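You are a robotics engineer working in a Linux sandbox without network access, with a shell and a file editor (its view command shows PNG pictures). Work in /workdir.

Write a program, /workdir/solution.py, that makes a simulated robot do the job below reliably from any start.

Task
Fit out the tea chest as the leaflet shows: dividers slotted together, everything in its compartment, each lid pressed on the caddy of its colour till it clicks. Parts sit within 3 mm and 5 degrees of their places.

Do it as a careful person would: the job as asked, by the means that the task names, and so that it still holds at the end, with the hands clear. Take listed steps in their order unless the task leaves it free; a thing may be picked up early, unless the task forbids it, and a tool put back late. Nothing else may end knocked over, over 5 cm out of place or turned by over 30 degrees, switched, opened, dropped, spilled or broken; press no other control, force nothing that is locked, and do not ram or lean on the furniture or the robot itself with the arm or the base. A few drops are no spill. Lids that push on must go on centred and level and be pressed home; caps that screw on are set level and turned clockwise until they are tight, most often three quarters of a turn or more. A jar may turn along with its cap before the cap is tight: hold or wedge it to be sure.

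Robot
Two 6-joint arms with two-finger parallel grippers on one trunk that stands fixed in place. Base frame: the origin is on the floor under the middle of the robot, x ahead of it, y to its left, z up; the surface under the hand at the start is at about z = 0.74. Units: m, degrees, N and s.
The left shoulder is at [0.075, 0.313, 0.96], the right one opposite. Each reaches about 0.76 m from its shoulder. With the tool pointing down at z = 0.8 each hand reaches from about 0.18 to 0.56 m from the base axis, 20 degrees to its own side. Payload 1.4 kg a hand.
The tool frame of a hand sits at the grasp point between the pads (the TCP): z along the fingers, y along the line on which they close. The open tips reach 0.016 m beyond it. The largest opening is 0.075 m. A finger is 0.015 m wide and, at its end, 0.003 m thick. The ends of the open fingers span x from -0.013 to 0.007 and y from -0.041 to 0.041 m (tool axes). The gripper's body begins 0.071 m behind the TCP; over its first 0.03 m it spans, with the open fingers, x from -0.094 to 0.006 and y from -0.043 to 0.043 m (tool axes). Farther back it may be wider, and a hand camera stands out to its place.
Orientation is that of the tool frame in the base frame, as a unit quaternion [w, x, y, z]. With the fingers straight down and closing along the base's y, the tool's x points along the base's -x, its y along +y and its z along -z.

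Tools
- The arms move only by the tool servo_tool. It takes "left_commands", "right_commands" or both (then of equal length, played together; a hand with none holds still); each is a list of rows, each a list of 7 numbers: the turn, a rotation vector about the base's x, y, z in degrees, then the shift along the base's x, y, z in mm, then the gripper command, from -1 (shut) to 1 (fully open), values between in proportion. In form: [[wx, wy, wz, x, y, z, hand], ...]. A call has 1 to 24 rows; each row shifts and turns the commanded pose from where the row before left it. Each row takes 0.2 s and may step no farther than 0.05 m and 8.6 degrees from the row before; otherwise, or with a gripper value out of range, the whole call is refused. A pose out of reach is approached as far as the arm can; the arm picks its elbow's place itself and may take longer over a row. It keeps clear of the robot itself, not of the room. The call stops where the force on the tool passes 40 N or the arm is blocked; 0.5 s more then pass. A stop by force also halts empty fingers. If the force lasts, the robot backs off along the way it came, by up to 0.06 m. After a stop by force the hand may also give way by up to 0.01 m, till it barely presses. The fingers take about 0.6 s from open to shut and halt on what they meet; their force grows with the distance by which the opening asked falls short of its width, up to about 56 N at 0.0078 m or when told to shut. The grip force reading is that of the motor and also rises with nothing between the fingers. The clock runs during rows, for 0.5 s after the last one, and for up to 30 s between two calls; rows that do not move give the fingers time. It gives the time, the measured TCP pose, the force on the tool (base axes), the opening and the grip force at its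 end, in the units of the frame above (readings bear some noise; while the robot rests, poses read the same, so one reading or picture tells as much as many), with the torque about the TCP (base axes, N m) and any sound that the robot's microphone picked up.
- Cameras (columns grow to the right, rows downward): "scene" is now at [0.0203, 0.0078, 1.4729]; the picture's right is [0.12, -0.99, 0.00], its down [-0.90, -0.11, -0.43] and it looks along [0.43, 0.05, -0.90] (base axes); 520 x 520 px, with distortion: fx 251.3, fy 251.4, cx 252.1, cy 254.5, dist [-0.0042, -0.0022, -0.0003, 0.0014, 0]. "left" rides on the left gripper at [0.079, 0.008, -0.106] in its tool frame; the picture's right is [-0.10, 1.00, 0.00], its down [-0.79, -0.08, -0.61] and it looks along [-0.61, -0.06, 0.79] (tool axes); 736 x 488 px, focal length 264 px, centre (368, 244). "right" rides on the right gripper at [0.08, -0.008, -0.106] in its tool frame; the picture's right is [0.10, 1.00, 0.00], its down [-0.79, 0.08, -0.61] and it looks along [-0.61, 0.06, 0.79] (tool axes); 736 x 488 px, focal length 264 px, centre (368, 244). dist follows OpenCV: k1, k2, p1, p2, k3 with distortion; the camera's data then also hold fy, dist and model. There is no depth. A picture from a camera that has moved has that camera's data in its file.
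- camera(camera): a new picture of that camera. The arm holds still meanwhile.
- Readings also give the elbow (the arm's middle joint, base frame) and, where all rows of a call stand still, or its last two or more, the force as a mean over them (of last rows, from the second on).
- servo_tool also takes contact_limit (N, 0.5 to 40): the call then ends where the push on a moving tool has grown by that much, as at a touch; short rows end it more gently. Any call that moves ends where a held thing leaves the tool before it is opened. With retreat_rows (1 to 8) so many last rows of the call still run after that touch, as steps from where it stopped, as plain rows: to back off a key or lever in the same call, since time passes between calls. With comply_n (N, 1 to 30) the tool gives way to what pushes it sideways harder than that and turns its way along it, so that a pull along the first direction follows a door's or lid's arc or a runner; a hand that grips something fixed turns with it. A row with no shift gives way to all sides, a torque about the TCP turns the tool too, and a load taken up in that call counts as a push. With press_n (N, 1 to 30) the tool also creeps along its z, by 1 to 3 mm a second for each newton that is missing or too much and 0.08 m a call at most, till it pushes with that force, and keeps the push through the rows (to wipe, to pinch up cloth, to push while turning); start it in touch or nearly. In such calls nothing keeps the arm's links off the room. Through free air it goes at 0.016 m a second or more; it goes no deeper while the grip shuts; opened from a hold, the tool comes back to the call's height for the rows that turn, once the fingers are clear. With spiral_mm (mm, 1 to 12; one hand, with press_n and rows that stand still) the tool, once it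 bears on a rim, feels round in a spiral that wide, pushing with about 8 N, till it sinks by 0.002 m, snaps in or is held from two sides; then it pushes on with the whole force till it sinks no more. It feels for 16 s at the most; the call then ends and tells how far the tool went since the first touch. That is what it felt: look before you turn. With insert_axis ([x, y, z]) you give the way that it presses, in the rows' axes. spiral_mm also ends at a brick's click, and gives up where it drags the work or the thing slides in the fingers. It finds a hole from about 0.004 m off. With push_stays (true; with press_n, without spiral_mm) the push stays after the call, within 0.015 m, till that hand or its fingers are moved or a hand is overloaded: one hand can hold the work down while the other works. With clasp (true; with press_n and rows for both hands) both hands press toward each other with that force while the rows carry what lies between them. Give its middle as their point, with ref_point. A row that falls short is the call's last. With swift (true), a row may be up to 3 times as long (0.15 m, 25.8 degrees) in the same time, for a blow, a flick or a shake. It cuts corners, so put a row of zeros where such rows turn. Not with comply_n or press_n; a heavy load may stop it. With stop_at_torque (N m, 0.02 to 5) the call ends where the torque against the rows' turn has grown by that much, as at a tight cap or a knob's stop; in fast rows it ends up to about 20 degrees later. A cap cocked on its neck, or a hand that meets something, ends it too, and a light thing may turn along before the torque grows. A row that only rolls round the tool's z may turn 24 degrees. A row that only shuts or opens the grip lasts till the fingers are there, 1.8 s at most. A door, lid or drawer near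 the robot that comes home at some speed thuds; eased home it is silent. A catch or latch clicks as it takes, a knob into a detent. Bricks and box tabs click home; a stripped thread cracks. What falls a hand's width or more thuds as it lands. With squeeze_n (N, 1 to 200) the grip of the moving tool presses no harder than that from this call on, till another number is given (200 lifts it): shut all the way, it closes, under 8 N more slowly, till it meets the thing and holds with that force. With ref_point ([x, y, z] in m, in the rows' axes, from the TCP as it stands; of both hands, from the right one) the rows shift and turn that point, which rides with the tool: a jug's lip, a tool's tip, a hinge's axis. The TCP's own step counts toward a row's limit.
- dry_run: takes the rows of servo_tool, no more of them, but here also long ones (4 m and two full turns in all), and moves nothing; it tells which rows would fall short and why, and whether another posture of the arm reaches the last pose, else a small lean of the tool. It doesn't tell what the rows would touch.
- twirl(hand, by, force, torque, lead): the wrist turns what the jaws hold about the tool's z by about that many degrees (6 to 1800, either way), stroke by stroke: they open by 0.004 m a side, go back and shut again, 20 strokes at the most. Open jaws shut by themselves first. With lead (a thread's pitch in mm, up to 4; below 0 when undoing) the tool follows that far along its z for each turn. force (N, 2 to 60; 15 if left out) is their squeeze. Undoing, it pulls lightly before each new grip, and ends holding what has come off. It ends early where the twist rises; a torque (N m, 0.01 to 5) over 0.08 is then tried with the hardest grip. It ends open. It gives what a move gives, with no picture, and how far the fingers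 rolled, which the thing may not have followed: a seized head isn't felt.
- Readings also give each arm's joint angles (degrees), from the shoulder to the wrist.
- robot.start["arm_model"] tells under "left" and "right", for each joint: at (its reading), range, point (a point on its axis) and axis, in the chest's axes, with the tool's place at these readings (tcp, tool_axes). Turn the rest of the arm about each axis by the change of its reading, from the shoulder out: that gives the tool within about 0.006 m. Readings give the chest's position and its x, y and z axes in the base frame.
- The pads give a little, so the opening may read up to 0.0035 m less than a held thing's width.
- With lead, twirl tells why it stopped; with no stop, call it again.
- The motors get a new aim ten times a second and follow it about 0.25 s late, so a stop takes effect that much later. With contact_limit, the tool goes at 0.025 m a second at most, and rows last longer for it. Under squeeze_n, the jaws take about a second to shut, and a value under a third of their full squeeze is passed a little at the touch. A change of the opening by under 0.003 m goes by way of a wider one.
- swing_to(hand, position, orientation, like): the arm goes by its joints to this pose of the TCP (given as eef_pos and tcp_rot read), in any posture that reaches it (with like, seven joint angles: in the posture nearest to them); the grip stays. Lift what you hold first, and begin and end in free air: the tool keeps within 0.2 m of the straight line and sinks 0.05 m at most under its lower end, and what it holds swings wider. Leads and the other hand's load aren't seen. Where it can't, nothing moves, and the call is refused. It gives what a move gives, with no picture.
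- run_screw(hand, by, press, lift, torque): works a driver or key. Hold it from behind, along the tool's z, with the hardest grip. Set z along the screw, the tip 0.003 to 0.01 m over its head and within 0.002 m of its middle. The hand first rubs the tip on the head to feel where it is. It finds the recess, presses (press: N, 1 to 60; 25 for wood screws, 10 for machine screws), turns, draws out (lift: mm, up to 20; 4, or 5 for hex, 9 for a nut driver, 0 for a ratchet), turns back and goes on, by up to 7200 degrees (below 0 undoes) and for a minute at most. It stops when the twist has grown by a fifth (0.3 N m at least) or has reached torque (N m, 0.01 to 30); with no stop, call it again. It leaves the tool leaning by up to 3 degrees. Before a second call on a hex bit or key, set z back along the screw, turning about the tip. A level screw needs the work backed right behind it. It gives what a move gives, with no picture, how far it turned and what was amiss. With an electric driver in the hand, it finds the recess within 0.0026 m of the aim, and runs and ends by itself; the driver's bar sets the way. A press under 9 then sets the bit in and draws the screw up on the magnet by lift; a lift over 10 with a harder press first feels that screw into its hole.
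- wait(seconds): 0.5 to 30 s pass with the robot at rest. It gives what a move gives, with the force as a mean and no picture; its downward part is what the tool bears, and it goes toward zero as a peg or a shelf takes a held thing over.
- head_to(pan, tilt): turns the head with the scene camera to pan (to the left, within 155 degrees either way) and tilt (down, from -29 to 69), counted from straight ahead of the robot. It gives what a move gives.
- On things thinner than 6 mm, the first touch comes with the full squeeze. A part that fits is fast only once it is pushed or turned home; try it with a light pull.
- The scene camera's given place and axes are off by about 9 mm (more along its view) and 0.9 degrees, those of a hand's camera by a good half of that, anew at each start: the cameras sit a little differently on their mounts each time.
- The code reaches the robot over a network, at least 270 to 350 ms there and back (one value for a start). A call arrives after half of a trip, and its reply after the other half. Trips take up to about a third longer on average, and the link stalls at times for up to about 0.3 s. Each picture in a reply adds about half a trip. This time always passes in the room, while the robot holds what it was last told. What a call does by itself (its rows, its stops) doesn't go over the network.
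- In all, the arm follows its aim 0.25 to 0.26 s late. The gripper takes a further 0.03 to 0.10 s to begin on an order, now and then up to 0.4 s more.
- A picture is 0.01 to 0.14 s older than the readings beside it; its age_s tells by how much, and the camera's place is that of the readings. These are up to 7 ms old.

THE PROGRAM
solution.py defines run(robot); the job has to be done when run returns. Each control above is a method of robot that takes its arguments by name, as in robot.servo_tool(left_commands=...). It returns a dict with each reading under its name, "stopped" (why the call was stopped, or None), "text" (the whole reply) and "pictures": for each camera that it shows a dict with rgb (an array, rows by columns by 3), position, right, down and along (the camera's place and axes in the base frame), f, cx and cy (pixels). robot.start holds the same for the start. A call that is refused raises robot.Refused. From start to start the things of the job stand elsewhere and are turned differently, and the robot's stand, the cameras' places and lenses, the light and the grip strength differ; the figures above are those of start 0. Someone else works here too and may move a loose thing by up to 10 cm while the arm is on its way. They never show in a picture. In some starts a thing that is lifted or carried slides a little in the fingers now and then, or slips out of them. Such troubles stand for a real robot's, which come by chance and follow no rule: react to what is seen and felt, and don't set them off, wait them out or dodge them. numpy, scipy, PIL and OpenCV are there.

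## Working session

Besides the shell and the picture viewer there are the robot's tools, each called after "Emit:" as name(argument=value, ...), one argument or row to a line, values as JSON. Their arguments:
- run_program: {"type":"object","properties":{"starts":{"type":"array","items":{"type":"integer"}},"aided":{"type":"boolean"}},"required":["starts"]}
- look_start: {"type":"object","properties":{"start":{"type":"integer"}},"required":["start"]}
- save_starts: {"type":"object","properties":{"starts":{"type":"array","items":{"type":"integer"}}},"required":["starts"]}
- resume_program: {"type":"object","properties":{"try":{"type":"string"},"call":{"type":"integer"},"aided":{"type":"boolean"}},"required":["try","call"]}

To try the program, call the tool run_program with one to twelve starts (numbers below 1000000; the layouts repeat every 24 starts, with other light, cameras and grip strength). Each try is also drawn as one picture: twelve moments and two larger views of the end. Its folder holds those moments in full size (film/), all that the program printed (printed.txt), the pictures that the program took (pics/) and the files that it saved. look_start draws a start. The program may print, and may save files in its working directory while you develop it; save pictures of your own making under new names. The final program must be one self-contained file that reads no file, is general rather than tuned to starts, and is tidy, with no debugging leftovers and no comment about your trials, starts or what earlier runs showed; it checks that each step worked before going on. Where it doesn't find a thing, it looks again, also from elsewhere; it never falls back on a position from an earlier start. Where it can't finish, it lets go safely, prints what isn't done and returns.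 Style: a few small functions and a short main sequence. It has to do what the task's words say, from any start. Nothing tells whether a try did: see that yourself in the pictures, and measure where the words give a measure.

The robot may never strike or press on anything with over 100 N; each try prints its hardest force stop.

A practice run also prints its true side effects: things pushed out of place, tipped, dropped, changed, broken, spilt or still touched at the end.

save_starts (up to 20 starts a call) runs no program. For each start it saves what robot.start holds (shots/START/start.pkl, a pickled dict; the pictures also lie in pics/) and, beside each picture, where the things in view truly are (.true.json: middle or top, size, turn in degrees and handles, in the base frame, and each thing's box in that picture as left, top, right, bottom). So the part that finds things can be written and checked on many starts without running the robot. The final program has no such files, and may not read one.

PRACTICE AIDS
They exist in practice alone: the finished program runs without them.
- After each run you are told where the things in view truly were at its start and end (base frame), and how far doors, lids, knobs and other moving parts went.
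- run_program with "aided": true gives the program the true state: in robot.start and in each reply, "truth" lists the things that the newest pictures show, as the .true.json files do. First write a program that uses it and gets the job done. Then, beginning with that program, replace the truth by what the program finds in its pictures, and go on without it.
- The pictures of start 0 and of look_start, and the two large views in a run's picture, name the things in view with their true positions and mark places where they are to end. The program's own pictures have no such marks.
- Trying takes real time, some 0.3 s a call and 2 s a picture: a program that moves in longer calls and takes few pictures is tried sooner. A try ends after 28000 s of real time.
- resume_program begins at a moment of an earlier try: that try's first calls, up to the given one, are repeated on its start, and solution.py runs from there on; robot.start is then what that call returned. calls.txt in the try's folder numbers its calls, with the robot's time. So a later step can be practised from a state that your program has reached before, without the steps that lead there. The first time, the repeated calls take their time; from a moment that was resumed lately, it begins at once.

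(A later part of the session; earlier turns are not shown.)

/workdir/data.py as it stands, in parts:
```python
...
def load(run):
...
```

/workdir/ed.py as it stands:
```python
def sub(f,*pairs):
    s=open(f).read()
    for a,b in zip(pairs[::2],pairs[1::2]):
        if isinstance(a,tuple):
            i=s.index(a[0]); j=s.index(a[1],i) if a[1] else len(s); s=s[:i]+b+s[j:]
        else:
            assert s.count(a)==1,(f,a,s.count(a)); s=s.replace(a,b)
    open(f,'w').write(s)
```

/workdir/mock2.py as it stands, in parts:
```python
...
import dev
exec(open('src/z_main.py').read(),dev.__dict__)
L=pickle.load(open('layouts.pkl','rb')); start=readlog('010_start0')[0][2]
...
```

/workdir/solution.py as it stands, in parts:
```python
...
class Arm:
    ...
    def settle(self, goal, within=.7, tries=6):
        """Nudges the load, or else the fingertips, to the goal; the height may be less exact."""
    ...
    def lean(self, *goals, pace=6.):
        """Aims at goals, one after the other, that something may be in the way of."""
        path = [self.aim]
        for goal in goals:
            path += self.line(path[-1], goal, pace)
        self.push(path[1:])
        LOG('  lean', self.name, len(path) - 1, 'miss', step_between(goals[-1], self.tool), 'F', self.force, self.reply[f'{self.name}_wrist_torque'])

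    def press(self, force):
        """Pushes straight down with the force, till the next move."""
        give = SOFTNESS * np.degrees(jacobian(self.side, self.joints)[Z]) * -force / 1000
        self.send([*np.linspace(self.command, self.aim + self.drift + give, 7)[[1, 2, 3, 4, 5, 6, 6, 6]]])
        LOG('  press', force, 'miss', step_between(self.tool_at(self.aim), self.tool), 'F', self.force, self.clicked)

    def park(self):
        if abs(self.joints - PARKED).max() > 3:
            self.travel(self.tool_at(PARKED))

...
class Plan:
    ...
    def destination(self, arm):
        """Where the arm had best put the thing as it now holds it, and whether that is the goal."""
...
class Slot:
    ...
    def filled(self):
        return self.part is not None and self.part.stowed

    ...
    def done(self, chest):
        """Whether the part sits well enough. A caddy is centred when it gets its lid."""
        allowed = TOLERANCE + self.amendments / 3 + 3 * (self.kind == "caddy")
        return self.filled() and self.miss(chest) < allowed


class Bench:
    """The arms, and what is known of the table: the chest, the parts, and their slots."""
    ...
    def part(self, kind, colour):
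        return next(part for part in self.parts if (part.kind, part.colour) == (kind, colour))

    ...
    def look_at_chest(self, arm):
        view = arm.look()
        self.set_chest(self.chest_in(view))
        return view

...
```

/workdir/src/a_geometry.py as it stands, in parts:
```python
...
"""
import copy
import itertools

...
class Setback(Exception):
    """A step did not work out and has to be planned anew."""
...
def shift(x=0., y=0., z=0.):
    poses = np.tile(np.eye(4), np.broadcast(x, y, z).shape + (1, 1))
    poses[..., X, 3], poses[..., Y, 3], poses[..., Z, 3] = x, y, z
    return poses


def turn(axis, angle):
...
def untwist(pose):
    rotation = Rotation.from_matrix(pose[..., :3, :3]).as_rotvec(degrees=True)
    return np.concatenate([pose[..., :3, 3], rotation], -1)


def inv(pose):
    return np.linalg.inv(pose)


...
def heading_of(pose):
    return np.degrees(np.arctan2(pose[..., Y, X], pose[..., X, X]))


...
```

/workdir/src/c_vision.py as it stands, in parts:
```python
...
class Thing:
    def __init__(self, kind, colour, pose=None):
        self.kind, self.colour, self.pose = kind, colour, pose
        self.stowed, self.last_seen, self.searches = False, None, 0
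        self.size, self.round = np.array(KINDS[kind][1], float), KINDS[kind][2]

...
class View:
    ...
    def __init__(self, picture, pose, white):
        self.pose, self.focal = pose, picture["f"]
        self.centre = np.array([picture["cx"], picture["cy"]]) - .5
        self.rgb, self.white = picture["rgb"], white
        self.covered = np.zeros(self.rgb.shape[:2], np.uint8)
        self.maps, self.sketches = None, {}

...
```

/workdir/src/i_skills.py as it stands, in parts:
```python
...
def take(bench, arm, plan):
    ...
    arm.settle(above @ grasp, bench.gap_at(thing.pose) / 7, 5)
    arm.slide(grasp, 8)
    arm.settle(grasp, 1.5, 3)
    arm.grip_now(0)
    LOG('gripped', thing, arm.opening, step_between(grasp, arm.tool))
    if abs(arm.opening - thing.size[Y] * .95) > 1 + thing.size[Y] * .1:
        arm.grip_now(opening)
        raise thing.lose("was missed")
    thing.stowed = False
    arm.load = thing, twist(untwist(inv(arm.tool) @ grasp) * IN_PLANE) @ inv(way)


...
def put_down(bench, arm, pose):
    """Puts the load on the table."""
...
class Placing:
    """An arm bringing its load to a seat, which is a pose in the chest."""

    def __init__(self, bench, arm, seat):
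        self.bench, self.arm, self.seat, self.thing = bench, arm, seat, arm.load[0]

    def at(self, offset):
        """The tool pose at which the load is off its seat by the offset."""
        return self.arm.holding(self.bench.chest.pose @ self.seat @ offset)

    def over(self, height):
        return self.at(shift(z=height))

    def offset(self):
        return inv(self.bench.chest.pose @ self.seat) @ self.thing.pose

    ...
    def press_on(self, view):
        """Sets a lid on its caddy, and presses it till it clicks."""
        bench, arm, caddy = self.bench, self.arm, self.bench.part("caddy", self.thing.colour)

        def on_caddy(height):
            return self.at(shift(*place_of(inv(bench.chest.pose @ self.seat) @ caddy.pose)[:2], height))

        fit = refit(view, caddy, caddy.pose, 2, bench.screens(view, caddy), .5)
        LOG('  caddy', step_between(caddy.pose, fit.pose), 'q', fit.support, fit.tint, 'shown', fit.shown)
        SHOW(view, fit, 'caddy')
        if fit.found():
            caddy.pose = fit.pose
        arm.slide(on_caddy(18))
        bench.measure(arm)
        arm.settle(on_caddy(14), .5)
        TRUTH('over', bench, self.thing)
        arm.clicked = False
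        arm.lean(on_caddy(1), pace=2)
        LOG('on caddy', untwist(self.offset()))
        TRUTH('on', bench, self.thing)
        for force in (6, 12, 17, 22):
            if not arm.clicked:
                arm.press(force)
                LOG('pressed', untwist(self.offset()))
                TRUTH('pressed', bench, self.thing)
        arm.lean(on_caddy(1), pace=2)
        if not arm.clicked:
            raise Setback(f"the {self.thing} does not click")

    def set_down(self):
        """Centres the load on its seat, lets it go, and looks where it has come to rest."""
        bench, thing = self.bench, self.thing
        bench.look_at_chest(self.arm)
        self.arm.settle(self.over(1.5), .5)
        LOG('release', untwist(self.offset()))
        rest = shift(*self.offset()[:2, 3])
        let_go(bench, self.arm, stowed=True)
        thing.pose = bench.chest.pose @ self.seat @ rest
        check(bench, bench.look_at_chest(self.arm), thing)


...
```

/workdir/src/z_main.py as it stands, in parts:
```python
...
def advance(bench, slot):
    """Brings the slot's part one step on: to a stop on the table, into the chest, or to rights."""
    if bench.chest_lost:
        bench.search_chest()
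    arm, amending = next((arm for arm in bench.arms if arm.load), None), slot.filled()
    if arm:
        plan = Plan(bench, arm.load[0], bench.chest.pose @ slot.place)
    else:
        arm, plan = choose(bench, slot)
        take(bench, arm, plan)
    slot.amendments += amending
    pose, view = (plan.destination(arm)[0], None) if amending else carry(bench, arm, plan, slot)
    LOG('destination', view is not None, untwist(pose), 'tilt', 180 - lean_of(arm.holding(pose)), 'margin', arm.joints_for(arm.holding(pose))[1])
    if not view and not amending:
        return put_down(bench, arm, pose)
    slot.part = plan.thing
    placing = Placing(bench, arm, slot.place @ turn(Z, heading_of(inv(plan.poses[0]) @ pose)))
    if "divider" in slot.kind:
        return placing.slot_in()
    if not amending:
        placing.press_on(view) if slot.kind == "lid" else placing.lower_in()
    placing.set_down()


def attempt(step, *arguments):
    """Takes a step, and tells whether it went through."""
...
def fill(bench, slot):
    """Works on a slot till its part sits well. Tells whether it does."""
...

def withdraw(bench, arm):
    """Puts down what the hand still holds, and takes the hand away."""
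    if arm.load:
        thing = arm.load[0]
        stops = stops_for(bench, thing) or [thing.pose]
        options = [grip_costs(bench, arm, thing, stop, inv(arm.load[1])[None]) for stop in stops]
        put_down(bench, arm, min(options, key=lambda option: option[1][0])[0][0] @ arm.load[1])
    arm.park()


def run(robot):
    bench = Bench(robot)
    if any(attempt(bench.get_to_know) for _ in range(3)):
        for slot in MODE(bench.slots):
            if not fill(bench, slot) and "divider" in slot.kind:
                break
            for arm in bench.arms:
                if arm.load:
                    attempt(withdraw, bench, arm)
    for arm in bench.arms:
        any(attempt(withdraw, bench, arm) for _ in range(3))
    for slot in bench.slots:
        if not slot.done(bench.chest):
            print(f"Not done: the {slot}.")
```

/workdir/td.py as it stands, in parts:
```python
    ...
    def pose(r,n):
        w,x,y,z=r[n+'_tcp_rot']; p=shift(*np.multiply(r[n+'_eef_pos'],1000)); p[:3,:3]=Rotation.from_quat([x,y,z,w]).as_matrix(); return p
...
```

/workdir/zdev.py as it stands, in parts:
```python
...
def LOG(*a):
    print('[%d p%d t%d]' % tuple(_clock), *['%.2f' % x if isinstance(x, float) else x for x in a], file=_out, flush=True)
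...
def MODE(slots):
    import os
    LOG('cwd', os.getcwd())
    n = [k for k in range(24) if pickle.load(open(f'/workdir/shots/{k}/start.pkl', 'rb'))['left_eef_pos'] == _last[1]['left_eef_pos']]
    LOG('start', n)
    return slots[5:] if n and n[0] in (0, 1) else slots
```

```bash
cd /workdir && python3 - <<'E'
from ed import sub
sub('src/a_geometry.py',"import copy\n","import contextlib\nimport copy\n")
sub('src/c_vision.py',"self.stowed, self.last_seen, self.searches = False, None, 0","self.stowed, self.last_seen, self.searches, self.taken_at = False, None, 0, None")
sub('src/i_skills.py',
"    thing.stowed = False\n    arm.load","    thing.stowed, thing.taken_at = False, thing.pose\n    arm.load",
("    def __init__(self, bench, arm, seat):","    def at("),'''    def __init__(self, bench, arm, place, pose):
        """Of the turns that the load may have in its place, the seat has that of the pose."""
        self.bench, self.arm, self.thing = bench, arm, arm.load[0]
        heading = heading_of(inv(bench.chest.pose @ place) @ pose)
        self.seat = place @ turn(Z, heading if self.thing.round else 90 * round(heading / 90))

''',
("        for force in (6, 12","    def set_down"),'''        with contextlib.suppress(Setback):
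            for force in (6, 12, 17, 22):
                if not arm.clicked:
                    arm.press(force)
                    LOG('pressed', untwist(self.offset()))
            arm.lean(on_caddy(1), pace=2)
        if not (arm.clicked and arm.load):
            raise Setback(f"the {self.thing} has not clicked")

''',
("        bench.look_at_chest(self.arm)\n        self.arm.settle(self.over(1.5)","        rest = shift("),'''        with contextlib.suppress(Setback):
            bench.look_at_chest(self.arm)
            self.arm.settle(self.over(1.5), .5)
        if not self.arm.load:
            raise Setback(f"the {thing} has slipped out")
        LOG('release', untwist(self.offset()))
''')
sub('src/z_main.py',
"(plan.destination(arm)[0], None) if amending","(plan.thing.pose, None) if amending",
"Placing(bench, arm, slot.place @ turn(Z, heading_of(inv(plan.poses[0]) @ pose)))","Placing(bench, arm, slot.place, pose)",
("def withdraw(",None),'''def withdraw(bench, arm):
    """Puts back what the hand still holds, and takes the hand away."""
    if arm.load:
        put_down(bench, arm, arm.load[0].taken_at)
    arm.park()


def fit_out(bench):
    """Fills the slots in the leaflet's order, leaving out what depends on a failed step."""
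    for slot in MODE(bench.slots):
        if slot.kind == "lid" and not bench.part("caddy", slot.colour).stowed:
            continue
        if not fill(bench, slot):
            for arm in bench.arms:
                any(attempt(withdraw, bench, arm) for _ in range(3))
            if "divider" in slot.kind or any(arm.load for arm in bench.arms):
                return


def run(robot):
    bench = Bench(robot)
    if any(attempt(bench.get_to_know) for _ in range(3)):
        fit_out(bench)
    for arm in bench.arms:
        any(attempt(withdraw, bench, arm) for _ in range(3))
    for slot in bench.slots:
        if not slot.done(bench.chest):
            print(f"Not done: the {slot}.")
''')
E
cat >> zdev.py <<'E'
_withdraw = withdraw
def withdraw(bench, arm):
    _withdraw(bench, arm)
    for s in bench.slots:
        if s.filled() and arm.side < 0: LOG('FINAL', s, untwist(inv(bench.chest.pose @ s.place) @ s.part.pose))
E
sh mk.sh && (timeout 280 python3 mock2.py 8 & timeout 280 python3 mock2.py 4; wait) 2>&1 | cut -c1-720; python3 -m pyflakes solution.py 2>/dev/null | head
```

```text
4 [514. -67.] wolo:l29(51@-60)>29(27) wosh:r39(13)>39(53) wosh:l29(28)>29(13) wosh:l19(40)>19(20) wosh:l14(47)>14(36) grca:r39(21)>39(53),l19(52)>19(23) yeca:r24(62)>24(29) reca:r24(29)>24(47) blca:r19(29)>19(43) puca:r19(28)>19(46) grli:r54(1)>54(35),l19(50)>19(21) pica:l29(67)>29(29) amja:l29(32)>29(67),r4(45)>4(31) whja:l29(56)>29(13) whja:l24(35)>24(51) amja:l49(28)>49(52),l19(44)>19(48) calls 229 pics 124 rows 1635 cpu 70
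8 [ 514. -117.] wolo:r29(9@-4)>29(41) wosh:r24(24)>24(66) wosh:r39(13)>39(54) wosh:l29(28)>29(17) wosh:l19(41)>19(24) grca:r24(61)>24(27) yeca:r71(3)>71(29),r19(58)>19(30) reca:r14(38)>14(29) blca:r44(16)>44(38),r9(44)>9(25) puca:r29(18)>29(62) grli:r34(4)>34(53) yeli:r19(66)>19(26) reli:r14(63)>14(27) blli:r9(48)>9(24) pica:l44(18)>44(60),r4(49)>4(26) amja:l0(49)>0(32),r4(37)>4(33) whja:l4(35)>4(40),r9(45)>9(35) whja:l24(42)>24(33) amja:r34(14)>34(72) calls 274 pics 144 rows 2021 cpu 81
```

Emit:
run_program(
  starts=[0,1,26,27,28,30,31,33,34,46],
  aided=true,
)

```text
start 0: the program ran to its end; ended at 2274 s after 1283 calls; force stops 2, the hardest at 40 N; side effects: none; picture: runs/013_start0/film.png
truly, at the start (base frame, m): long divider middle [0.488, 0.246, 0.767], turned 0.0 degrees; short divider middle [0.408, 0.288, 0.767], turned 0.0 degrees; short divider middle [0.408, 0.338, 0.767], turned 0.0 degrees; short divider middle [0.408, 0.388, 0.767], turned 0.0 degrees; short divider middle [0.408, 0.438, 0.767], turned 0.0 degrees; green tea caddy middle [0.598, -0.463, 0.77], turned -98.0 degrees; yellow tea caddy middle [0.489, -0.365, 0.778], turned -10.0 degrees; red tea caddy middle [0.619, -0.389, 0.778], turned -2.0 degrees; blue tea caddy middle [0.776, -0.388, 0.77], turned -66.0 degrees; purple tea caddy middle [0.528, -0.239, 0.778], turned -90.0 degrees; honey jar middle [0.736, 0.432, 0.769], turned -40.0 degrees; creamer jar middle [0.404, 0.542, 0.769], turned -80.0 degrees; pink sugar carton middle [0.528, 0.323, 0.777], turned -145.0 degrees; creamer jar middle [0.704, 0.258, 0.769], turned -47.0 degrees; honey jar middle [0.585, 0.536, 0.769], turned 177.0 degrees; green caddy lid middle [0.352, -0.421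, 0.753], turned -90.0 degrees
truly, at the end (base frame, m): long divider middle [0.488, 0.246, 0.767], turned 0.0 degrees; short divider middle [0.408, 0.288, 0.767], turned 0.0 degrees; short divider middle [0.408, 0.338, 0.767], turned 0.0 degrees; short divider middle [0.408, 0.388, 0.767], turned 0.0 degrees; short divider middle [0.408, 0.438, 0.767], turned 0.0 degrees; green tea caddy middle [0.543, 0.145, 0.778], turned 42.0 degrees; yellow tea caddy middle [0.544, 0.093, 0.778], turned 48.0 degrees; red tea caddy middle [0.544, 0.037, 0.778], turned 59.0 degrees; blue tea caddy middle [0.538, -0.018, 0.778], turned -7.0 degrees; purple tea caddy middle [0.542, -0.082, 0.778], turned -142.0 degrees; honey jar middle [0.484, 0.144, 0.777], turned -74.0 degrees; creamer jar middle [0.485, -0.023, 0.777], turned -148.0 degrees; pink sugar carton middle [0.485, 0.033, 0.777], turned -180.0 degrees; creamer jar middle [0.484, 0.09, 0.777], turned -123.0 degrees; honey jar middle [0.485, -0.077, 0.777], turned 112.0 degrees; green caddy lid middle [0.543, 0.145, 0.806], turned 98.0 degrees
Setback: the right arm fell short: stopped in row 1 (right hand): the force on the tool passed its limit at 40 N (the readings are from after the stop); the commanded pose is now the measured one.
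Setback: the right arm fell short: stopped in row 1 (right hand): the force on the tool passed its limit at 40 N (the readings are from after the stop); the commanded pose is now the measured one.
Setback: the yellow lid is not where it was.
Setback: the yellow lid is not to be seen.
Setback: the right arm did not get where it was sent.
Setback: the right arm did not get where it was sent.
Setback: the yellow lid is not to be seen.
Setback: the yellow lid is not to be seen.
Setback: the yellow lid is not to be seen.
Setback: the yellow lid is not to be seen.
Setback: the yellow lid is not to be seen.
Setback: the yellow lid is not to be seen.
Setback: the blue lid has not clicked.
Setback: the blue lid has not clicked.
Setback: the white jar cannot be brought over its place.
Setback: the white jar cannot be brought over its place.
Setback: the white jar cannot be brought over its place.
Not done: the wood long divider at y = 0 mm.
Not done: the wood short divider at y = -84 mm.
Not done: the wood short divider at y = -28 mm.
Not done: the wood short divider at y = 28 mm.
Not done: the wood short divider at y = 84 mm.
Not done: the yellow lid at y = 56 mm.

start 1: the program ran to its end; ended at 2181 s after 1297 calls; force stops 0; side effects: none; picture: runs/013_start1/film.png
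truly, at the start (base frame, m): long divider middle [0.488, 0.146, 0.767], turned 0.0 degrees; short divider middle [0.408, 0.188, 0.767], turned 0.0 degrees; short divider middle [0.408, 0.238, 0.767], turned 0.0 degrees; short divider middle [0.408, 0.288, 0.767], turned 0.0 degrees; short divider middle [0.408, 0.338, 0.767], turned 0.0 degrees; green tea caddy middle [0.547, -0.567, 0.77], turned 164.0 degrees; yellow tea caddy middle [0.518, -0.466, 0.778], turned 47.0 degrees; red tea caddy middle [0.722, -0.531, 0.77], turned -148.0 degrees; blue tea caddy middle [0.607, -0.457, 0.778], turned 170.0 degrees; purple tea caddy middle [0.528, -0.339, 0.778], turned -90.0 degrees; honey jar middle [0.655, 0.443, 0.769], turned 116.0 degrees; creamer jar middle [0.306, 0.244, 0.769], turned -64.0 degrees; pink sugar carton middle [0.391, 0.463, 0.769], turned -150.0 degrees; creamer jar middle [0.491, 0.431, 0.769], turned 82.0 degrees; honey jar middle [0.705, 0.34, 0.761], turned -81.0 degrees; green caddy lid middle [0.428, -0.517, 0.754], turned -39.0 degrees
truly, at the end (base frame, m): long divider middle [0.488, 0.146, 0.767], turned 0.0 degrees; short divider middle [0.408, 0.188, 0.767], turned 0.0 degrees; short divider middle [0.408, 0.238, 0.767], turned 0.0 degrees; short divider middle [0.408, 0.288, 0.767], turned 0.0 degrees; short divider middle [0.408, 0.338, 0.767], turned 0.0 degrees; green tea caddy middle [0.54, 0.048, 0.778], turned -138.0 degrees; yellow tea caddy middle [0.544, 0.001, 0.778], turned 127.0 degrees; red tea caddy middle [0.545, -0.048, 0.778], turned -67.0 degrees; blue tea caddy middle [0.541, -0.123, 0.772], turned -175.0 degrees; purple tea caddy middle [0.538, -0.181, 0.778], turned -154.0 degrees; honey jar middle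 [0.486, 0.043, 0.777], turned 73.0 degrees; creamer jar middle [0.485, -0.121, 0.777], turned -54.0 degrees; pink sugar carton middle [0.488, -0.067, 0.777], turned 89.0 degrees; creamer jar middle [0.485, -0.011, 0.777], turned 95.0 degrees; honey jar middle [0.486, -0.179, 0.777], turned -102.0 degrees; green caddy lid middle [0.54, 0.049, 0.806], turned 84.0 degrees
Setback: the green lid has not clicked.
Setback: the yellow lid has not clicked.
Setback: the blue lid has not clicked.
Setback: the blue lid has not clicked.
Setback: the blue lid is not where it was.
Setback: the blue lid is not to be seen.
Setback: the right arm did not get where it was sent.
Setback: the amber jar has slipped out.
Setback: the white jar has slipped out.
Not done: the wood long divider at y = 0 mm.
Not done: the wood short divider at y = -84 mm.
Not done: the wood short divider at y = -28 mm.
Not done: the wood short divider at y = 28 mm.
Not done: the wood short divider at y = 84 mm.
Not done: the blue caddy at y = -56 mm.
Not done: the blue lid at y = -56 mm.

start 26: the program ran to its end; ended at 310 s after 163 calls; force stops 0; side effects: cross divider1 is still touched; picture: runs/013_start26/film.png
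truly, at the start (base frame, m): long divider middle [0.488, 0.096, 0.767], turned 0.0 degrees; short divider middle [0.408, 0.138, 0.767], turned 0.0 degrees; short divider middle [0.408, 0.188, 0.767], turned 0.0 degrees; short divider middle [0.408, 0.238, 0.767], turned 0.0 degrees; short divider middle [0.408, 0.288, 0.767], turned 0.0 degrees; green tea caddy middle [0.813, -0.375, 0.77], turned 15.0 degrees; yellow tea caddy middle [0.34, -0.569, 0.776], turned 164.0 degrees; red tea caddy middle [0.596, -0.628, 0.77], turned 170.0 degrees; blue tea caddy middle [0.6, -0.347, 0.778], turned -90.0 degrees; purple tea caddy middle [0.675, -0.549, 0.77], turned -159.0 degrees; honey jar middle [0.507, 0.347, 0.769], turned -115.0 degrees; creamer jar middle [0.613, 0.313, 0.777], turned -157.0 degrees; pink sugar carton middle [0.531, 0.198, 0.777], turned 65.0 degrees; creamer jar middle [0.415, 0.415, 0.769], turned 89.0 degrees; honey jar middle [0.707, 0.327, 0.769], turned -56.0 degrees; green caddy lid middle [0.315, -0.37, 0.753], turned 169.0 degrees
truly, at the end (base frame, m): long divider middle [0.515, -0.117, 0.767], turned 90.0 degrees; short divider middle [0.515, -0.201, 0.767], turned 0.0 degrees; short divider middle [0.402, 0.177, 0.847], turned 0.0 degrees; short divider middle [0.408, 0.238, 0.767], turned 0.0 degrees; short divider middle [0.408, 0.288, 0.767], turned 0.0 degrees; green tea caddy middle [0.813, -0.375, 0.77], turned 15.0 degrees; yellow tea caddy middle [0.34, -0.569, 0.776], turned 164.0 degrees; red tea caddy middle [0.596, -0.628, 0.77], turned 170.0 degrees; blue tea caddy middle [0.6, -0.347, 0.778], turned -90.0 degrees; purple tea caddy middle [0.675, -0.549, 0.77], turned -159.0 degrees; honey jar middle [0.507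, 0.347, 0.769], turned -115.0 degrees; creamer jar middle [0.613, 0.313, 0.777], turned -157.0 degrees; pink sugar carton middle [0.531, 0.198, 0.777], turned 65.0 degrees; creamer jar middle [0.415, 0.415, 0.769], turned 89.0 degrees; honey jar middle [0.707, 0.327, 0.769], turned -56.0 degrees; green caddy lid middle [0.315, -0.37, 0.753], turned 169.0 degrees
Setback: the right arm fell short: out of reach.
Setback: the right arm fell short: out of reach.
Setback: the right arm fell short: out of reach.
Setback: the right arm fell short: out of reach.
Setback: the right arm fell short: out of reach.
Setback: the right arm fell short: out of reach.
Setback: the right arm fell short: out of reach.
Setback: the right arm fell short: out of reach.
Setback: the right arm fell short: out of reach.
Setback: the right arm fell short: out of reach.
Setback: the right arm fell short: out of reach.
Setback: the right arm fell short: out of reach.
Setback: the right arm fell short: out of reach.
Setback: the right arm fell short: out of reach.
Setback: the right arm fell short: out of reach.
Setback: the right arm fell short: out of reach.
Setback: the right arm fell short: out of reach.
Setback: the right arm fell short: out of reach.
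Not done: the wood short divider at y = -28 mm.
Not done: the wood short divider at y = 28 mm.
Not done: the wood short divider at y = 84 mm.
Not done: the green caddy at y = 112 mm.
Not done: the yellow caddy at y = 56 mm.
Not done: the red caddy at y = 0 mm.
Not done: the blue caddy at y = -56 mm.
Not done: the purple caddy at y = -112 mm.
Not done: the green lid at y = 112 mm.
Not done: the yellow lid at y = 56 mm.
Not done: the red lid at y = 0 mm.
Not done: the blue lid at y = -56 mm.
Not done: the purple lid at y = -112 mm.
Not done: the pink carton at y = 0 mm.
Not done: the amber jar at y = -112 mm.
Not done: the white jar at y = -56 mm.
Not done: the white jar at y = 56 mm.
Not done: the amber jar at y = 112 mm.

start 27: the program ran to its end; ended at 2015 s after 1081 calls; force stops 0; side effects: none; picture: runs/013_start27/film.png
truly, at the start (base frame, m): long divider middle [0.488, 0.246, 0.767], turned 0.0 degrees; short divider middle [0.408, 0.288, 0.767], turned 0.0 degrees; short divider middle [0.408, 0.338, 0.767], turned 0.0 degrees; short divider middle [0.408, 0.388, 0.767], turned 0.0 degrees; short divider middle [0.408, 0.438, 0.767], turned 0.0 degrees; green tea caddy middle [0.614, -0.34, 0.778], turned -122.0 degrees; yellow tea caddy middle [0.614, -0.482, 0.77], turned -59.0 degrees; red tea caddy middle [0.518, -0.337, 0.778], turned -7.0 degrees; blue tea caddy middle [0.773, -0.363, 0.77], turned 75.0 degrees; purple tea caddy middle [0.305, -0.218, 0.77], turned 155.0 degrees; honey jar middle [0.501, 0.524, 0.769], turned -33.0 degrees; creamer jar middle [0.53, 0.432, 0.777], turned -15.0 degrees; pink sugar carton middle [0.671, 0.439, 0.773], turned -97.0 degrees; creamer jar middle [0.57, 0.345, 0.777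], turned -144.0 degrees; honey jar middle [0.394, 0.538, 0.769], turned 171.0 degrees; green caddy lid middle [0.424, -0.341, 0.756], turned -131.0 degrees
truly, at the end (base frame, m): long divider middle [0.512, 0.033, 0.767], turned -90.0 degrees; short divider middle [0.512, -0.051, 0.767], turned 0.0 degrees; short divider middle [0.512, 0.005, 0.767], turned 0.0 degrees; short divider middle [0.512, 0.062, 0.767], turned 0.0 degrees; short divider middle [0.512, 0.118, 0.767], turned 0.0 degrees; green tea caddy middle [0.543, 0.147, 0.778], turned -57.0 degrees; yellow tea caddy middle [0.541, 0.088, 0.778], turned 3.0 degrees; red tea caddy middle [0.539, 0.035, 0.778], turned 42.0 degrees; blue tea caddy middle [0.539, -0.025, 0.778], turned 113.0 degrees; purple tea caddy middle [0.539, -0.082, 0.778], turned 151.0 degrees; honey jar middle [0.485, -0.079, 0.777], turned -109.0 degrees; creamer jar middle [0.483, 0.089, 0.777], turned -73.0 degrees; pink sugar carton middle [0.484, 0.033, 0.777], turned -179.0 degrees; creamer jar middle [0.484, -0.022, 0.777], turned 167.0 degrees; honey jar middle [0.482, 0.144, 0.777], turned 167.0 degrees; green caddy lid middle [0.543, 0.147, 0.806], turned 57.0 degrees
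Setback: the right arm fell short: out of reach.
Setback: the green lid has not clicked.
Setback: the yellow lid has not clicked.
Setback: the yellow lid cannot be brought over its place.
Setback: the pink carton has caught on an edge.
Setback: the amber jar is not where it was.
Setback: the amber jar is not to be seen.
Setback: the amber jar is not to be seen.
Setback: the amber jar is not where it was.
Setback: the amber jar is not to be seen.
Setback: the amber jar is not to be seen.
Setback: the amber jar is not to be seen.
Setback: the amber jar is not to be seen.
Setback: the amber jar is not to be seen.
Setback: the amber jar is not to be seen.
Not done: the amber jar at y = 112 mm.

start 28: the program ran to its end; ended at 2399 s after 1336 calls; force stops 0; side effects: none; picture: runs/013_start28/film.png
truly, at the start (base frame, m): long divider middle [0.488, 0.146, 0.767], turned 0.0 degrees; short divider middle [0.408, 0.188, 0.767], turned 0.0 degrees; short divider middle [0.408, 0.238, 0.767], turned 0.0 degrees; short divider middle [0.408, 0.288, 0.767], turned 0.0 degrees; short divider middle [0.408, 0.338, 0.767], turned 0.0 degrees; yellow tea caddy middle [0.454, -0.443, 0.778], turned -63.0 degrees; red tea caddy middle [0.577, -0.522, 0.775], turned -5.0 degrees; blue tea caddy middle [0.6, -0.297, 0.778], turned -90.0 degrees; purple tea caddy middle [0.314, -0.291, 0.774], turned -30.0 degrees; honey jar middle [0.639, 0.252, 0.777], turned 25.0 degrees; creamer jar middle [0.614, 0.352, 0.777], turned -128.0 degrees; pink sugar carton middle [0.531, 0.3, 0.777], turned 116.0 degrees; creamer jar middle [0.462, 0.433, 0.769], turned -130.0 degrees; honey jar middle [0.685, 0.473, 0.769], turned -117.0 degrees; green caddy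 lid middle [0.778, -0.393, 0.748], turned -116.0 degrees; yellow caddy lid middle [0.326, -0.17, 0.748], turned 7.0 degrees
truly, at the end (base frame, m): long divider middle [0.513, -0.068, 0.767], turned -90.0 degrees; short divider middle [0.512, -0.152, 0.767], turned 0.0 degrees; short divider middle [0.513, -0.04, 0.767], turned 0.0 degrees; short divider middle [0.512, -0.096, 0.767], turned 0.0 degrees; short divider middle [0.513, 0.016, 0.767], turned 0.0 degrees; green tea caddy middle [0.542, 0.045, 0.778], turned -163.0 degrees; yellow tea caddy middle [0.54, -0.009, 0.778], turned 3.0 degrees; red tea caddy middle [0.539, -0.066, 0.778], turned 66.0 degrees; blue tea caddy middle [0.542, -0.127, 0.778], turned -38.0 degrees; purple tea caddy middle [0.54, -0.181, 0.778], turned -82.0 degrees; honey jar middle [0.487, -0.182, 0.777], turned -35.0 degrees; creamer jar middle [0.486, -0.011, 0.777], turned -177.0 degrees; pink sugar carton middle [0.485, -0.067, 0.777], turned 90.0 degrees; creamer jar middle [0.485, -0.125, 0.777], turned 162.0 degrees; honey jar middle [0.483, 0.045, 0.777], turned -176.0 degrees; green caddy lid middle [0.778, -0.393, 0.748], turned -116.0 degrees
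Setback: the green lid is out of reach.
Setback: the green lid is out of reach.
Setback: the green lid is out of reach.
Setback: the green lid is out of reach.
Setback: the green lid is out of reach.
Setback: the green lid is out of reach.
Setback: the green lid is out of reach.
Setback: the green lid is out of reach.
Setback: the green lid is out of reach.
Setback: the green lid is out of reach.
Setback: the green lid is out of reach.
Setback: the green lid is out of reach.
Setback: the yellow lid is not where it was.
Setback: the yellow lid is not to be seen.
Setback: the yellow lid is not to be seen.
Setback: the yellow lid is not to be seen.
Setback: the yellow lid is not to be seen.
Setback: the yellow lid is not to be seen.
Setback: the yellow lid is not to be seen.
Setback: the yellow lid is not to be seen.
Setback: the yellow lid is not to be seen.
Setback: the yellow lid is not to be seen.
Not done: the green lid at y = 112 mm.
Not done: the yellow lid at y = 56 mm.

start 30: the program ran to its end; ended at 1817 s after 1043 calls; force stops 1, the hardest at 40 N; side effects: none; picture: runs/013_start30/film.png
truly, at the start (base frame, m): long divider middle [0.538, 0.096, 0.767], turned 0.0 degrees; short divider middle [0.458, 0.138, 0.767], turned 0.0 degrees; short divider middle [0.458, 0.188, 0.767], turned 0.0 degrees; short divider middle [0.458, 0.238, 0.767], turned 0.0 degrees; short divider middle [0.458, 0.288, 0.767], turned 0.0 degrees; green tea caddy middle [0.716, -0.484, 0.774], turned 179.0 degrees; yellow tea caddy middle [0.53, -0.652, 0.77], turned -79.0 degrees; red tea caddy middle [0.592, -0.543, 0.778], turned 87.0 degrees; blue tea caddy middle [0.339, -0.231, 0.77], turned -133.0 degrees; purple tea caddy middle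 [0.578, -0.389, 0.778], turned -90.0 degrees; honey jar middle [0.465, 0.367, 0.769], turned 119.0 degrees; creamer jar middle [0.714, 0.287, 0.773], turned -143.0 degrees; pink sugar carton middle [0.56, 0.339, 0.774], turned -173.0 degrees; creamer jar middle [0.767, 0.177, 0.769], turned 64.0 degrees; honey jar middle [0.721, 0.392, 0.769], turned 0.0 degrees; green caddy lid middle [0.498, -0.517, 0.756], turned 180.0 degrees
truly, at the end (base frame, m): long divider middle [0.564, -0.119, 0.767], turned 91.0 degrees; short divider middle [0.565, -0.202, 0.767], turned 1.0 degrees; short divider middle [0.564, -0.147, 0.767], turned 1.0 degrees; short divider middle [0.563, -0.035, 0.767], turned 1.0 degrees; short divider middle [0.564, -0.091, 0.767], turned 1.0 degrees; green tea caddy middle [0.588, -0.005, 0.778], turned -167.0 degrees; yellow tea caddy middle [0.589, -0.064, 0.778], turned 2.0 degrees; red tea caddy middle [0.59, -0.118, 0.778], turned 168.0 degrees; blue tea caddy middle [0.59, -0.175, 0.778], turned -116.0 degrees; purple tea caddy middle [0.594, -0.232, 0.778], turned -39.0 degrees; honey jar middle [0.535, -0.008, 0.777], turned 68.0 degrees; creamer jar middle [0.537, -0.063, 0.777], turned -83.0 degrees; pink sugar carton middle [0.536, -0.118, 0.777], turned 90.0 degrees; creamer jar middle [0.536, -0.174, 0.777], turned -16.0 degrees; honey jar middle [0.536, -0.231, 0.777], turned -9.0 degrees; green caddy lid middle [0.588, -0.005, 0.806], turned -139.0 degrees
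Setback: the green caddy has slipped out.
Setback: the purple lid has not clicked.
Setback: the amber jar has slipped out.
Setback: the white jar has slipped out.

start 31: the program ran to its end; ended at 2157 s after 1237 calls; force stops 0; side effects: none; picture: runs/013_start31/film.png
truly, at the start (base frame, m): long divider middle [0.488, 0.096, 0.767], turned 0.0 degrees; short divider middle [0.408, 0.138, 0.767], turned 0.0 degrees; short divider middle [0.408, 0.188, 0.767], turned 0.0 degrees; short divider middle [0.408, 0.238, 0.767], turned 0.0 degrees; short divider middle [0.408, 0.288, 0.767], turned 0.0 degrees; green tea caddy middle [0.514, -0.583, 0.77], turned 131.0 degrees; yellow tea caddy middle [0.632, -0.62, 0.77], turned -179.0 degrees; red tea caddy middle [0.6, -0.517, 0.778], turned -90.0 degrees; blue tea caddy middle [0.6, -0.347, 0.778], turned -90.0 degrees; purple tea caddy middle [0.528, -0.389, 0.778], turned -90.0 degrees; honey jar middle [0.579, 0.237, 0.777], turned -135.0 degrees; creamer jar middle [0.736, 0.349, 0.769], turned -68.0 degrees; pink sugar carton middle [0.608, 0.382, 0.769], turned -117.0 degrees; creamer jar middle [0.695, 0.255, 0.769], turned 111.0 degrees; honey jar middle [0.309, 0.272, 0.769], turned -10.0 degrees; green caddy lid middle [0.29, -0.433, 0.748], turned -89.0 degrees
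truly, at the end (base frame, m): long divider middle [0.512, -0.118, 0.767], turned 90.0 degrees; short divider middle [0.513, -0.201, 0.767], turned 0.0 degrees; short divider middle [0.512, -0.146, 0.767], turned 0.0 degrees; short divider middle [0.513, -0.034, 0.767], turned 0.0 degrees; short divider middle [0.513, -0.089, 0.767], turned 0.0 degrees; green tea caddy middle [0.539, -0.008, 0.778], turned -161.0 degrees; yellow tea caddy middle [0.54, -0.06, 0.778], turned -84.0 degrees; red tea caddy middle [0.54, -0.118, 0.778], turned -12.0 degrees; blue tea caddy middle [0.539, -0.174, 0.778], turned -46.0 degrees; purple tea caddy middle [0.539, -0.23, 0.778], turned -33.0 degrees; honey jar middle [0.484, -0.231, 0.777], turned 96.0 degrees; creamer jar middle [0.484, -0.174, 0.777], turned -139.0 degrees; pink sugar carton middle [0.484, -0.117, 0.777], turned -180.0 degrees; creamer jar middle [0.484, -0.063, 0.777], turned 105.0 degrees; honey jar middle [0.484, -0.006, 0.777], turned -47.0 degrees; green caddy lid middle [0.539, -0.008, 0.806], turned 41.0 degrees
Setback: the blue lid has not clicked.
Setback: the blue lid has not clicked.
Setback: the purple lid has not clicked.
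Setback: the amber jar has slipped out.
Setback: the white jar has slipped out.
Setback: the white jar has slipped out.
Setback: the amber jar has slipped out.
Not done: the yellow caddy at y = 56 mm.

start 33: the program ran to its end; ended at 2750 s after 1487 calls; force stops 0; side effects: none; picture: runs/013_start33/film.png
truly, at the start (base frame, m): long divider middle [0.488, 0.246, 0.767], turned 0.0 degrees; short divider middle [0.408, 0.288, 0.767], turned 0.0 degrees; short divider middle [0.408, 0.338, 0.767], turned 0.0 degrees; short divider middle [0.408, 0.388, 0.767], turned 0.0 degrees; short divider middle [0.408, 0.438, 0.767], turned 0.0 degrees; green tea caddy middle [0.556, -0.448, 0.77], turned -98.0 degrees; yellow tea caddy middle [0.721, -0.195, 0.77], turned -102.0 degrees; red tea caddy middle [0.678, -0.498, 0.77], turned -67.0 degrees; blue tea caddy middle [0.703, -0.273, 0.77], turned 12.0 degrees; purple tea caddy middle [0.365, -0.403, 0.778], turned -144.0 degrees; honey jar middle [0.694, 0.375, 0.769], turned -136.0 degrees; creamer jar middle [0.422, 0.541, 0.769], turned 54.0 degrees; pink sugar carton middle [0.598, 0.314, 0.777], turned -14.0 degrees; creamer jar middle [0.725, 0.465, 0.769], turned -78.0 degrees; honey jar middle [0.509, 0.44, 0.777], turned -118.0 degrees; green caddy lid middle [0.298, -0.122, 0.748], turned -112.0 degrees
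truly, at the end (base frame, m): long divider middle [0.507, 0.035, 0.767], turned -90.0 degrees; short divider middle [0.507, -0.05, 0.767], turned 0.0 degrees; short divider middle [0.507, 0.007, 0.767], turned 0.0 degrees; short divider middle [0.506, 0.063, 0.767], turned 0.0 degrees; short divider middle [0.506, 0.119, 0.767], turned 0.0 degrees; green tea caddy middle [0.532, 0.147, 0.778], turned -34.0 degrees; yellow tea caddy middle [0.538, 0.09, 0.778], turned -57.0 degrees; red tea caddy middle [0.536, 0.038, 0.778], turned -6.0 degrees; blue tea caddy middle [0.538, -0.018, 0.778], turned 167.0 degrees; purple tea caddy middle [0.534, -0.079, 0.778], turned -92.0 degrees; honey jar middle [0.476, 0.146, 0.777], turned -121.0 degrees; creamer jar middle [0.478, 0.091, 0.777], turned -9.0 degrees; pink sugar carton middle [0.477, 0.035, 0.777], turned 0.0 degrees; creamer jar middle [0.478, -0.02, 0.777], turned 66.0 degrees; honey jar middle [0.483, -0.075, 0.777], turned 180.0 degrees; green caddy lid middle [0.532, 0.147, 0.806], turned -105.0 degrees
Setback: the wood long divider does not find its grooves.
Setback: the wood short divider does not go down.
Setback: the yellow caddy is not where it was.
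Setback: the yellow lid is not where it was.
Setback: the yellow lid is not to be seen.
Setback: the yellow lid is not to be seen.
Setback: the yellow lid is not to be seen.
Setback: the yellow lid is not to be seen.
Setback: the yellow lid is not to be seen.
Setback: the yellow lid is not to be seen.
Setback: the yellow lid is not to be seen.
Setback: the yellow lid is not to be seen.
Setback: the yellow lid is not to be seen.
Setback: the pink carton has caught on an edge.
Setback: the amber jar is not where it was.
Setback: the amber jar has caught on an edge.
Setback: the amber jar has caught on an edge.
Setback: the right arm fell short: stopped in row 6 (right hand): the arm was blocked; the commanded pose is now the measured one.
Setback: the amber jar has caught on an edge.
Setback: the amber jar cannot be brought over its place.
Setback: the amber jar has caught on an edge.
Setback: the amber jar has caught on an edge.
Setback: the white jar is not where it was.
Setback: the white jar is not where it was.
Setback: the white jar is not where it was.
Not done: the green caddy at y = 112 mm.
Not done: the yellow caddy at y = 56 mm.
Not done: the yellow lid at y = 56 mm.
Not done: the amber jar at y = -112 mm.

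start 34: the program ran to its end; ended at 2304 s after 1296 calls; force stops 0; side effects: none; picture: runs/013_start34/film.png
truly, at the start (base frame, m): long divider middle [0.488, 0.246, 0.767], turned 0.0 degrees; short divider middle [0.408, 0.288, 0.767], turned 0.0 degrees; short divider middle [0.408, 0.338, 0.767], turned 0.0 degrees; short divider middle [0.408, 0.388, 0.767], turned 0.0 degrees; short divider middle [0.408, 0.438, 0.767], turned 0.0 degrees; green tea caddy middle [0.78, -0.297, 0.77], turned -122.0 degrees; yellow tea caddy middle [0.528, -0.325, 0.778], turned -90.0 degrees; red tea caddy middle [0.491, -0.46, 0.77], turned 38.0 degrees; blue tea caddy middle [0.6, -0.197, 0.778], turned -90.0 degrees; purple tea caddy middle [0.654, -0.455, 0.77], turned 93.0 degrees; honey jar middle [0.681, 0.331, 0.769], turned -55.0 degrees; creamer jar middle [0.433, 0.577, 0.769], turned -134.0 degrees; creamer jar middle [0.697, 0.407, 0.769], turned 175.0 degrees; honey jar middle [0.553, 0.537, 0.769], turned -30.0 degrees; green caddy lid middle [0.405, -0.373, 0.756], turned -38.0 degrees; yellow caddy lid middle [0.317, -0.348, 0.753], turned 85.0 degrees
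truly, at the end (base frame, m): long divider middle [0.51, 0.033, 0.767], turned -91.0 degrees; short divider middle [0.51, -0.051, 0.767], turned 0.0 degrees; short divider middle [0.51, 0.005, 0.767], turned -1.0 degrees; short divider middle [0.511, 0.061, 0.767], turned -1.0 degrees; short divider middle [0.512, 0.117, 0.767], turned -1.0 degrees; green tea caddy middle [0.541, 0.143, 0.778], turned -59.0 degrees; yellow tea caddy middle [0.542, 0.092, 0.778], turned 165.0 degrees; red tea caddy middle [0.537, 0.034, 0.778], turned 100.0 degrees; blue tea caddy middle [0.537, -0.021, 0.778], turned -58.0 degrees; purple tea caddy middle [0.534, -0.078, 0.778], turned 150.0 degrees; honey jar middle [0.486, 0.142, 0.777], turned -111.0 degrees; creamer jar middle [0.48, -0.023, 0.777], turned 102.0 degrees; pink sugar carton middle [0.482, 0.033, 0.777], turned 1.0 degrees; creamer jar middle [0.482, 0.085, 0.777], turned 71.0 degrees; honey jar middle [0.481, -0.079, 0.777], turned -92.0 degrees; green caddy lid middle [0.541, 0.143, 0.806], turned 30.0 degrees
Setback: the wood short divider does not find its grooves.
Setback: the yellow lid is not where it was.
Setback: the yellow lid is not to be seen.
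Setback: the yellow lid is not to be seen.
Setback: the yellow lid is not to be seen.
Setback: the yellow lid is not to be seen.
Setback: the yellow lid is not to be seen.
Setback: the yellow lid is not to be seen.
Setback: the yellow lid is not to be seen.
Setback: the yellow lid is not to be seen.
Setback: the yellow lid is not to be seen.
Setback: the yellow lid is not to be seen.
Not done: the yellow lid at y = 56 mm.

start 46: the program ran to its end; ended at 2794 s after 1459 calls; force stops 0; side effects: none; picture: runs/013_start46/film.png
truly, at the start (base frame, m): long divider middle [0.488, 0.346, 0.767], turned 0.0 degrees; short divider middle [0.408, 0.388, 0.767], turned 0.0 degrees; short divider middle [0.408, 0.438, 0.767], turned 0.0 degrees; short divider middle [0.408, 0.488, 0.767], turned 0.0 degrees; short divider middle [0.408, 0.538, 0.767], turned 0.0 degrees; green tea caddy middle [0.705, -0.251, 0.77], turned -31.0 degrees; yellow tea caddy middle [0.467, -0.245, 0.778], turned 157.0 degrees; red tea caddy middle [0.531, -0.377, 0.77], turned 126.0 degrees; blue tea caddy middle [0.597, -0.097, 0.778], turned -90.0 degrees; purple tea caddy middle [0.609, -0.37, 0.77], turned -82.0 degrees; honey jar middle [0.48, 0.632, 0.769], turned -110.0 degrees; creamer jar middle [0.712, 0.561, 0.769], turned 133.0 degrees; pink sugar carton middle [0.661, 0.419, 0.774], turned 43.0 degrees; creamer jar middle [0.37, 0.178, 0.769], turned -118.0 degrees; honey jar middle [0.371, 0.635, 0.769], turned -77.0 degrees; green caddy lid middle [0.381, -0.24, 0.756], turned -25.0 degrees
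truly, at the end (base frame, m): long divider middle [0.512, 0.133, 0.767], turned -90.0 degrees; short divider middle [0.511, 0.049, 0.767], turned 0.0 degrees; short divider middle [0.512, 0.104, 0.767], turned 0.0 degrees; short divider middle [0.512, 0.16, 0.767], turned 0.0 degrees; short divider middle [0.512, 0.216, 0.767], turned 0.0 degrees; green tea caddy middle [0.541, 0.242, 0.778], turned 31.0 degrees; yellow tea caddy middle [0.539, 0.186, 0.778], turned -151.0 degrees; red tea caddy middle [0.537, 0.129, 0.778], turned -166.0 degrees; blue tea caddy middle [0.538, 0.078, 0.778], turned -59.0 degrees; purple tea caddy middle [0.541, 0.019, 0.778], turned -41.0 degrees; honey jar middle [0.483, 0.244, 0.777], turned -152.0 degrees; creamer jar middle [0.483, 0.189, 0.777], turned 52.0 degrees; pink sugar carton middle [0.483, 0.132, 0.777], turned 0.0 degrees; creamer jar middle [0.486, 0.075, 0.777], turned 136.0 degrees; honey jar middle [0.485, 0.021, 0.777], turned -136.0 degrees; green caddy lid middle [0.541, 0.242, 0.806], turned 12.0 degrees
Setback: the left arm fell short: out of reach.
Setback: the yellow lid is not where it was.
Setback: the yellow lid is not to be seen.
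Setback: the yellow lid is not to be seen.
Setback: the yellow lid is not to be seen.
Setback: the yellow lid is not to be seen.
Setback: the yellow lid is not to be seen.
Setback: the yellow lid is not to be seen.
Setback: the red lid is not where it was.
Setback: the red lid is not to be seen.
Setback: the red lid is not to be seen.
Setback: the red lid is not to be seen.
Setback: the red lid is not to be seen.
Setback: the red lid is not to be seen.
Setback: the red lid is not to be seen.
Setback: the red lid is not to be seen.
Setback: the red lid is not to be seen.
Setback: the red lid is not to be seen.
Setback: the red lid is not to be seen.
Setback: the red lid is not to be seen.
Setback: the amber jar is not where it was.
Not done: the yellow lid at y = 56 mm.
Not done: the red lid at y = 0 mm.
```

```bash
cd /workdir; for r in runs/013*; do echo $r $(grep -E "DONE|FAILED" $r/out.txt | sed -E 's/^\[[0-9]+ p[0-9]+ t([0-9]+)\] (D|F)[A-Z]+ (..)[a-z]* (..).* mm ([0-9]+) (.*)/\2\3\4:\5,\6@\1/' | sed 's/^D//'); tail -1 $r/out.txt; done
```

```text
runs/013_start0 grca:2,1.30@222 yeca:3,1.18@310 reca:1,1.48@351 blca:2,2.09@417 puca:1,0.65@458 grli:4,1.88@587 Fyeli:12,False@1076 reli:9,2.24@1346 blli:12,2.88@1703 puli:6,2.71@1894 pica:1,1.26@1933 amja:1,1.04@1973 whja:4,1.32@2065 whja:2,1.36@2127 amja:5,2.10@2269
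[1283 p317 t2274] real 4282.84 cpu 289.49
runs/013_start1 grca:1,1.31@205 yeca:1,1.88@246 reca:2,1.99@317 blca:1,0.87@361 puca:1,2.68@398 grli:8,2.27@638 yeli:8,3.19@883 reli:5,3.23@1033 Fblli:12,False@1410 puli:6,3.03@1613 pica:2,1.22@1692 amja:8,2.34@1914 whja:2,1.27@1980 whja:1,1.08@2052 amja:3,2.65@2174
[1297 p287 t2180] real 4330.38 cpu 226.32
runs/013_start26 wolo:1,0.00@215 wosh:1,0.00@271 Fwosh:12,False@303
[163 p55 t309] real 658.64 cpu 55.17
runs/013_start27 wolo:2,0.00@208 wosh:1,0.00@252 wosh:1,0.00@340 wosh:1,0.00@392 wosh:1,0.00@442 grca:2,1.74@512 yeca:1,1.11@552 reca:1,1.22@593 blca:2,1.24@668 puca:1,1.32@710 grli:3,1.98@820 yeli:4,2.00@968 reli:4,1.70@1097 blli:2,2.03@1170 puli:3,2.58@1265 pica:4,1.20@1372 amja:3,1.08@1479 whja:1,0.65@1519 whja:1,1.45@1554 Famja:12,2.84@2009
[1081 p313 t2014] real 4323.52 cpu 197.70
runs/013_start28 wolo:1,0.00@195 wosh:1,0.00@245 wosh:1,0.00@330 wosh:1,0.00@379 wosh:1,0.00@430 grca:3,2.14@519 yeca:1,0.85@561 reca:1,0.95@595 blca:3,1.55@667 puca:1,1.14@701 Fgrli:12,False@972 Fyeli:12,False@1496 reli:8,2.96@1761 blli:5,3.31@1912 puli:2,2.26@1984 pica:1,1.19@2018 amja:5,2.95@2164 whja:1,1.70@2212 whja:1,1.27@2249 amja:5,1.85@2393
[1336 p393 t2399] real 4736.20 cpu 349.81
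runs/013_start30 wolo:1,0.00@219 wosh:1,0.00@266 wosh:1,0.00@315 wosh:1,0.00@373 wosh:1,0.00@419 grca:3,1.65@535 yeca:1,0.68@586 reca:1,1.18@629 blca:1,0.87@664 puca:1,1.00@696 grli:4,2.93@824 yeli:4,2.50@947 reli:3,1.57@1049 blli:2,2.02@1125 puli:4,2.05@1250 pica:2,0.96@1317 amja:5,1.74@1456 whja:3,1.70@1556 whja:3,1.70@1693 amja:3,1.68@1810
[1043 p267 t1816] real 3675.41 cpu 172.03
runs/013_start31 wolo:1,0.00@204 wosh:1,0.00@262 wosh:1,0.00@313 wosh:1,0.00@370 wosh:1,0.00@442 grca:1,1.82@490 yeca:3,1.56@582 reca:1,1.15@621 blca:1,1.40@666 puca:1,0.83@697 grli:4,2.08@819 yeli:4,2.82@943 reli:2,2.11@1018 blli:6,1.94@1214 puli:6,1.70@1392 pica:2,1.02@1457 amja:5,1.80@1605 whja:6,0.86@1802 whja:1,1.62@1870 amja:7,0.91@2150
[1237 p307 t2156] real 4709.79 cpu 248.97
runs/013_start33 wolo:2,0.00@280 wosh:1,0.00@329 wosh:1,0.00@375 wosh:2,0.00@483 wosh:1,0.00@543 grca:2,2.11@617 yeca:3,1.08@720 reca:1,1.12@764 blca:3,1.22@853 puca:1,1.43@886 grli:3,2.39@995 Fyeli:12,False@1571 reli:5,2.62@1764 blli:5,1.87@1918 puli:2,2.02@1991 pica:2,1.32@2044 Famja:12,False@2309 whja:8,2.02@2544 whja:4,0.66@2683 amja:2,2.30@2745
[1487 p423 t2749] real 5431.76 cpu 358.52
runs/013_start34 wolo:1,0.00@202 wosh:1,0.00@247 wosh:1,0.00@293 wosh:1,0.00@345 wosh:2,0.00@462 grca:2,3.63@535 yeca:2,1.71@612 reca:1,1.38@650 blca:1,1.92@679 puca:1,0.70@717 grli:5,1.95@866 Fyeli:12,False@1466 reli:3,1.91@1587 blli:5,2.52@1736 puli:4,2.95@1852 pica:2,1.14@1924 amja:2,0.89@1995 whja:5,1.57@2158 whja:2,1.03@2220 amja:3,2.09@2299
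[1296 p371 t2304] real 4664.88 cpu 345.57
runs/013_start46 wolo:2,0.00@198 wosh:1,0.00@243 wosh:1,0.00@300 wosh:1,0.00@357 wosh:1,0.00@446 grca:2,1.05@516 yeca:2,0.62@577 reca:2,2.41@649 blca:2,2.74@718 puca:1,2.12@758 grli:5,2.23@909 Fyeli:12,False@1395 Freli:12,False@2040 blli:5,2.52@2176 puli:4,1.62@2296 pica:2,1.05@2360 amja:3,2.12@2466 whja:1,1.46@2501 whja:2,1.33@2565 amja:7,1.95@2789
[1459 p436 t2793] real 5410.89 cpu 526.09
```

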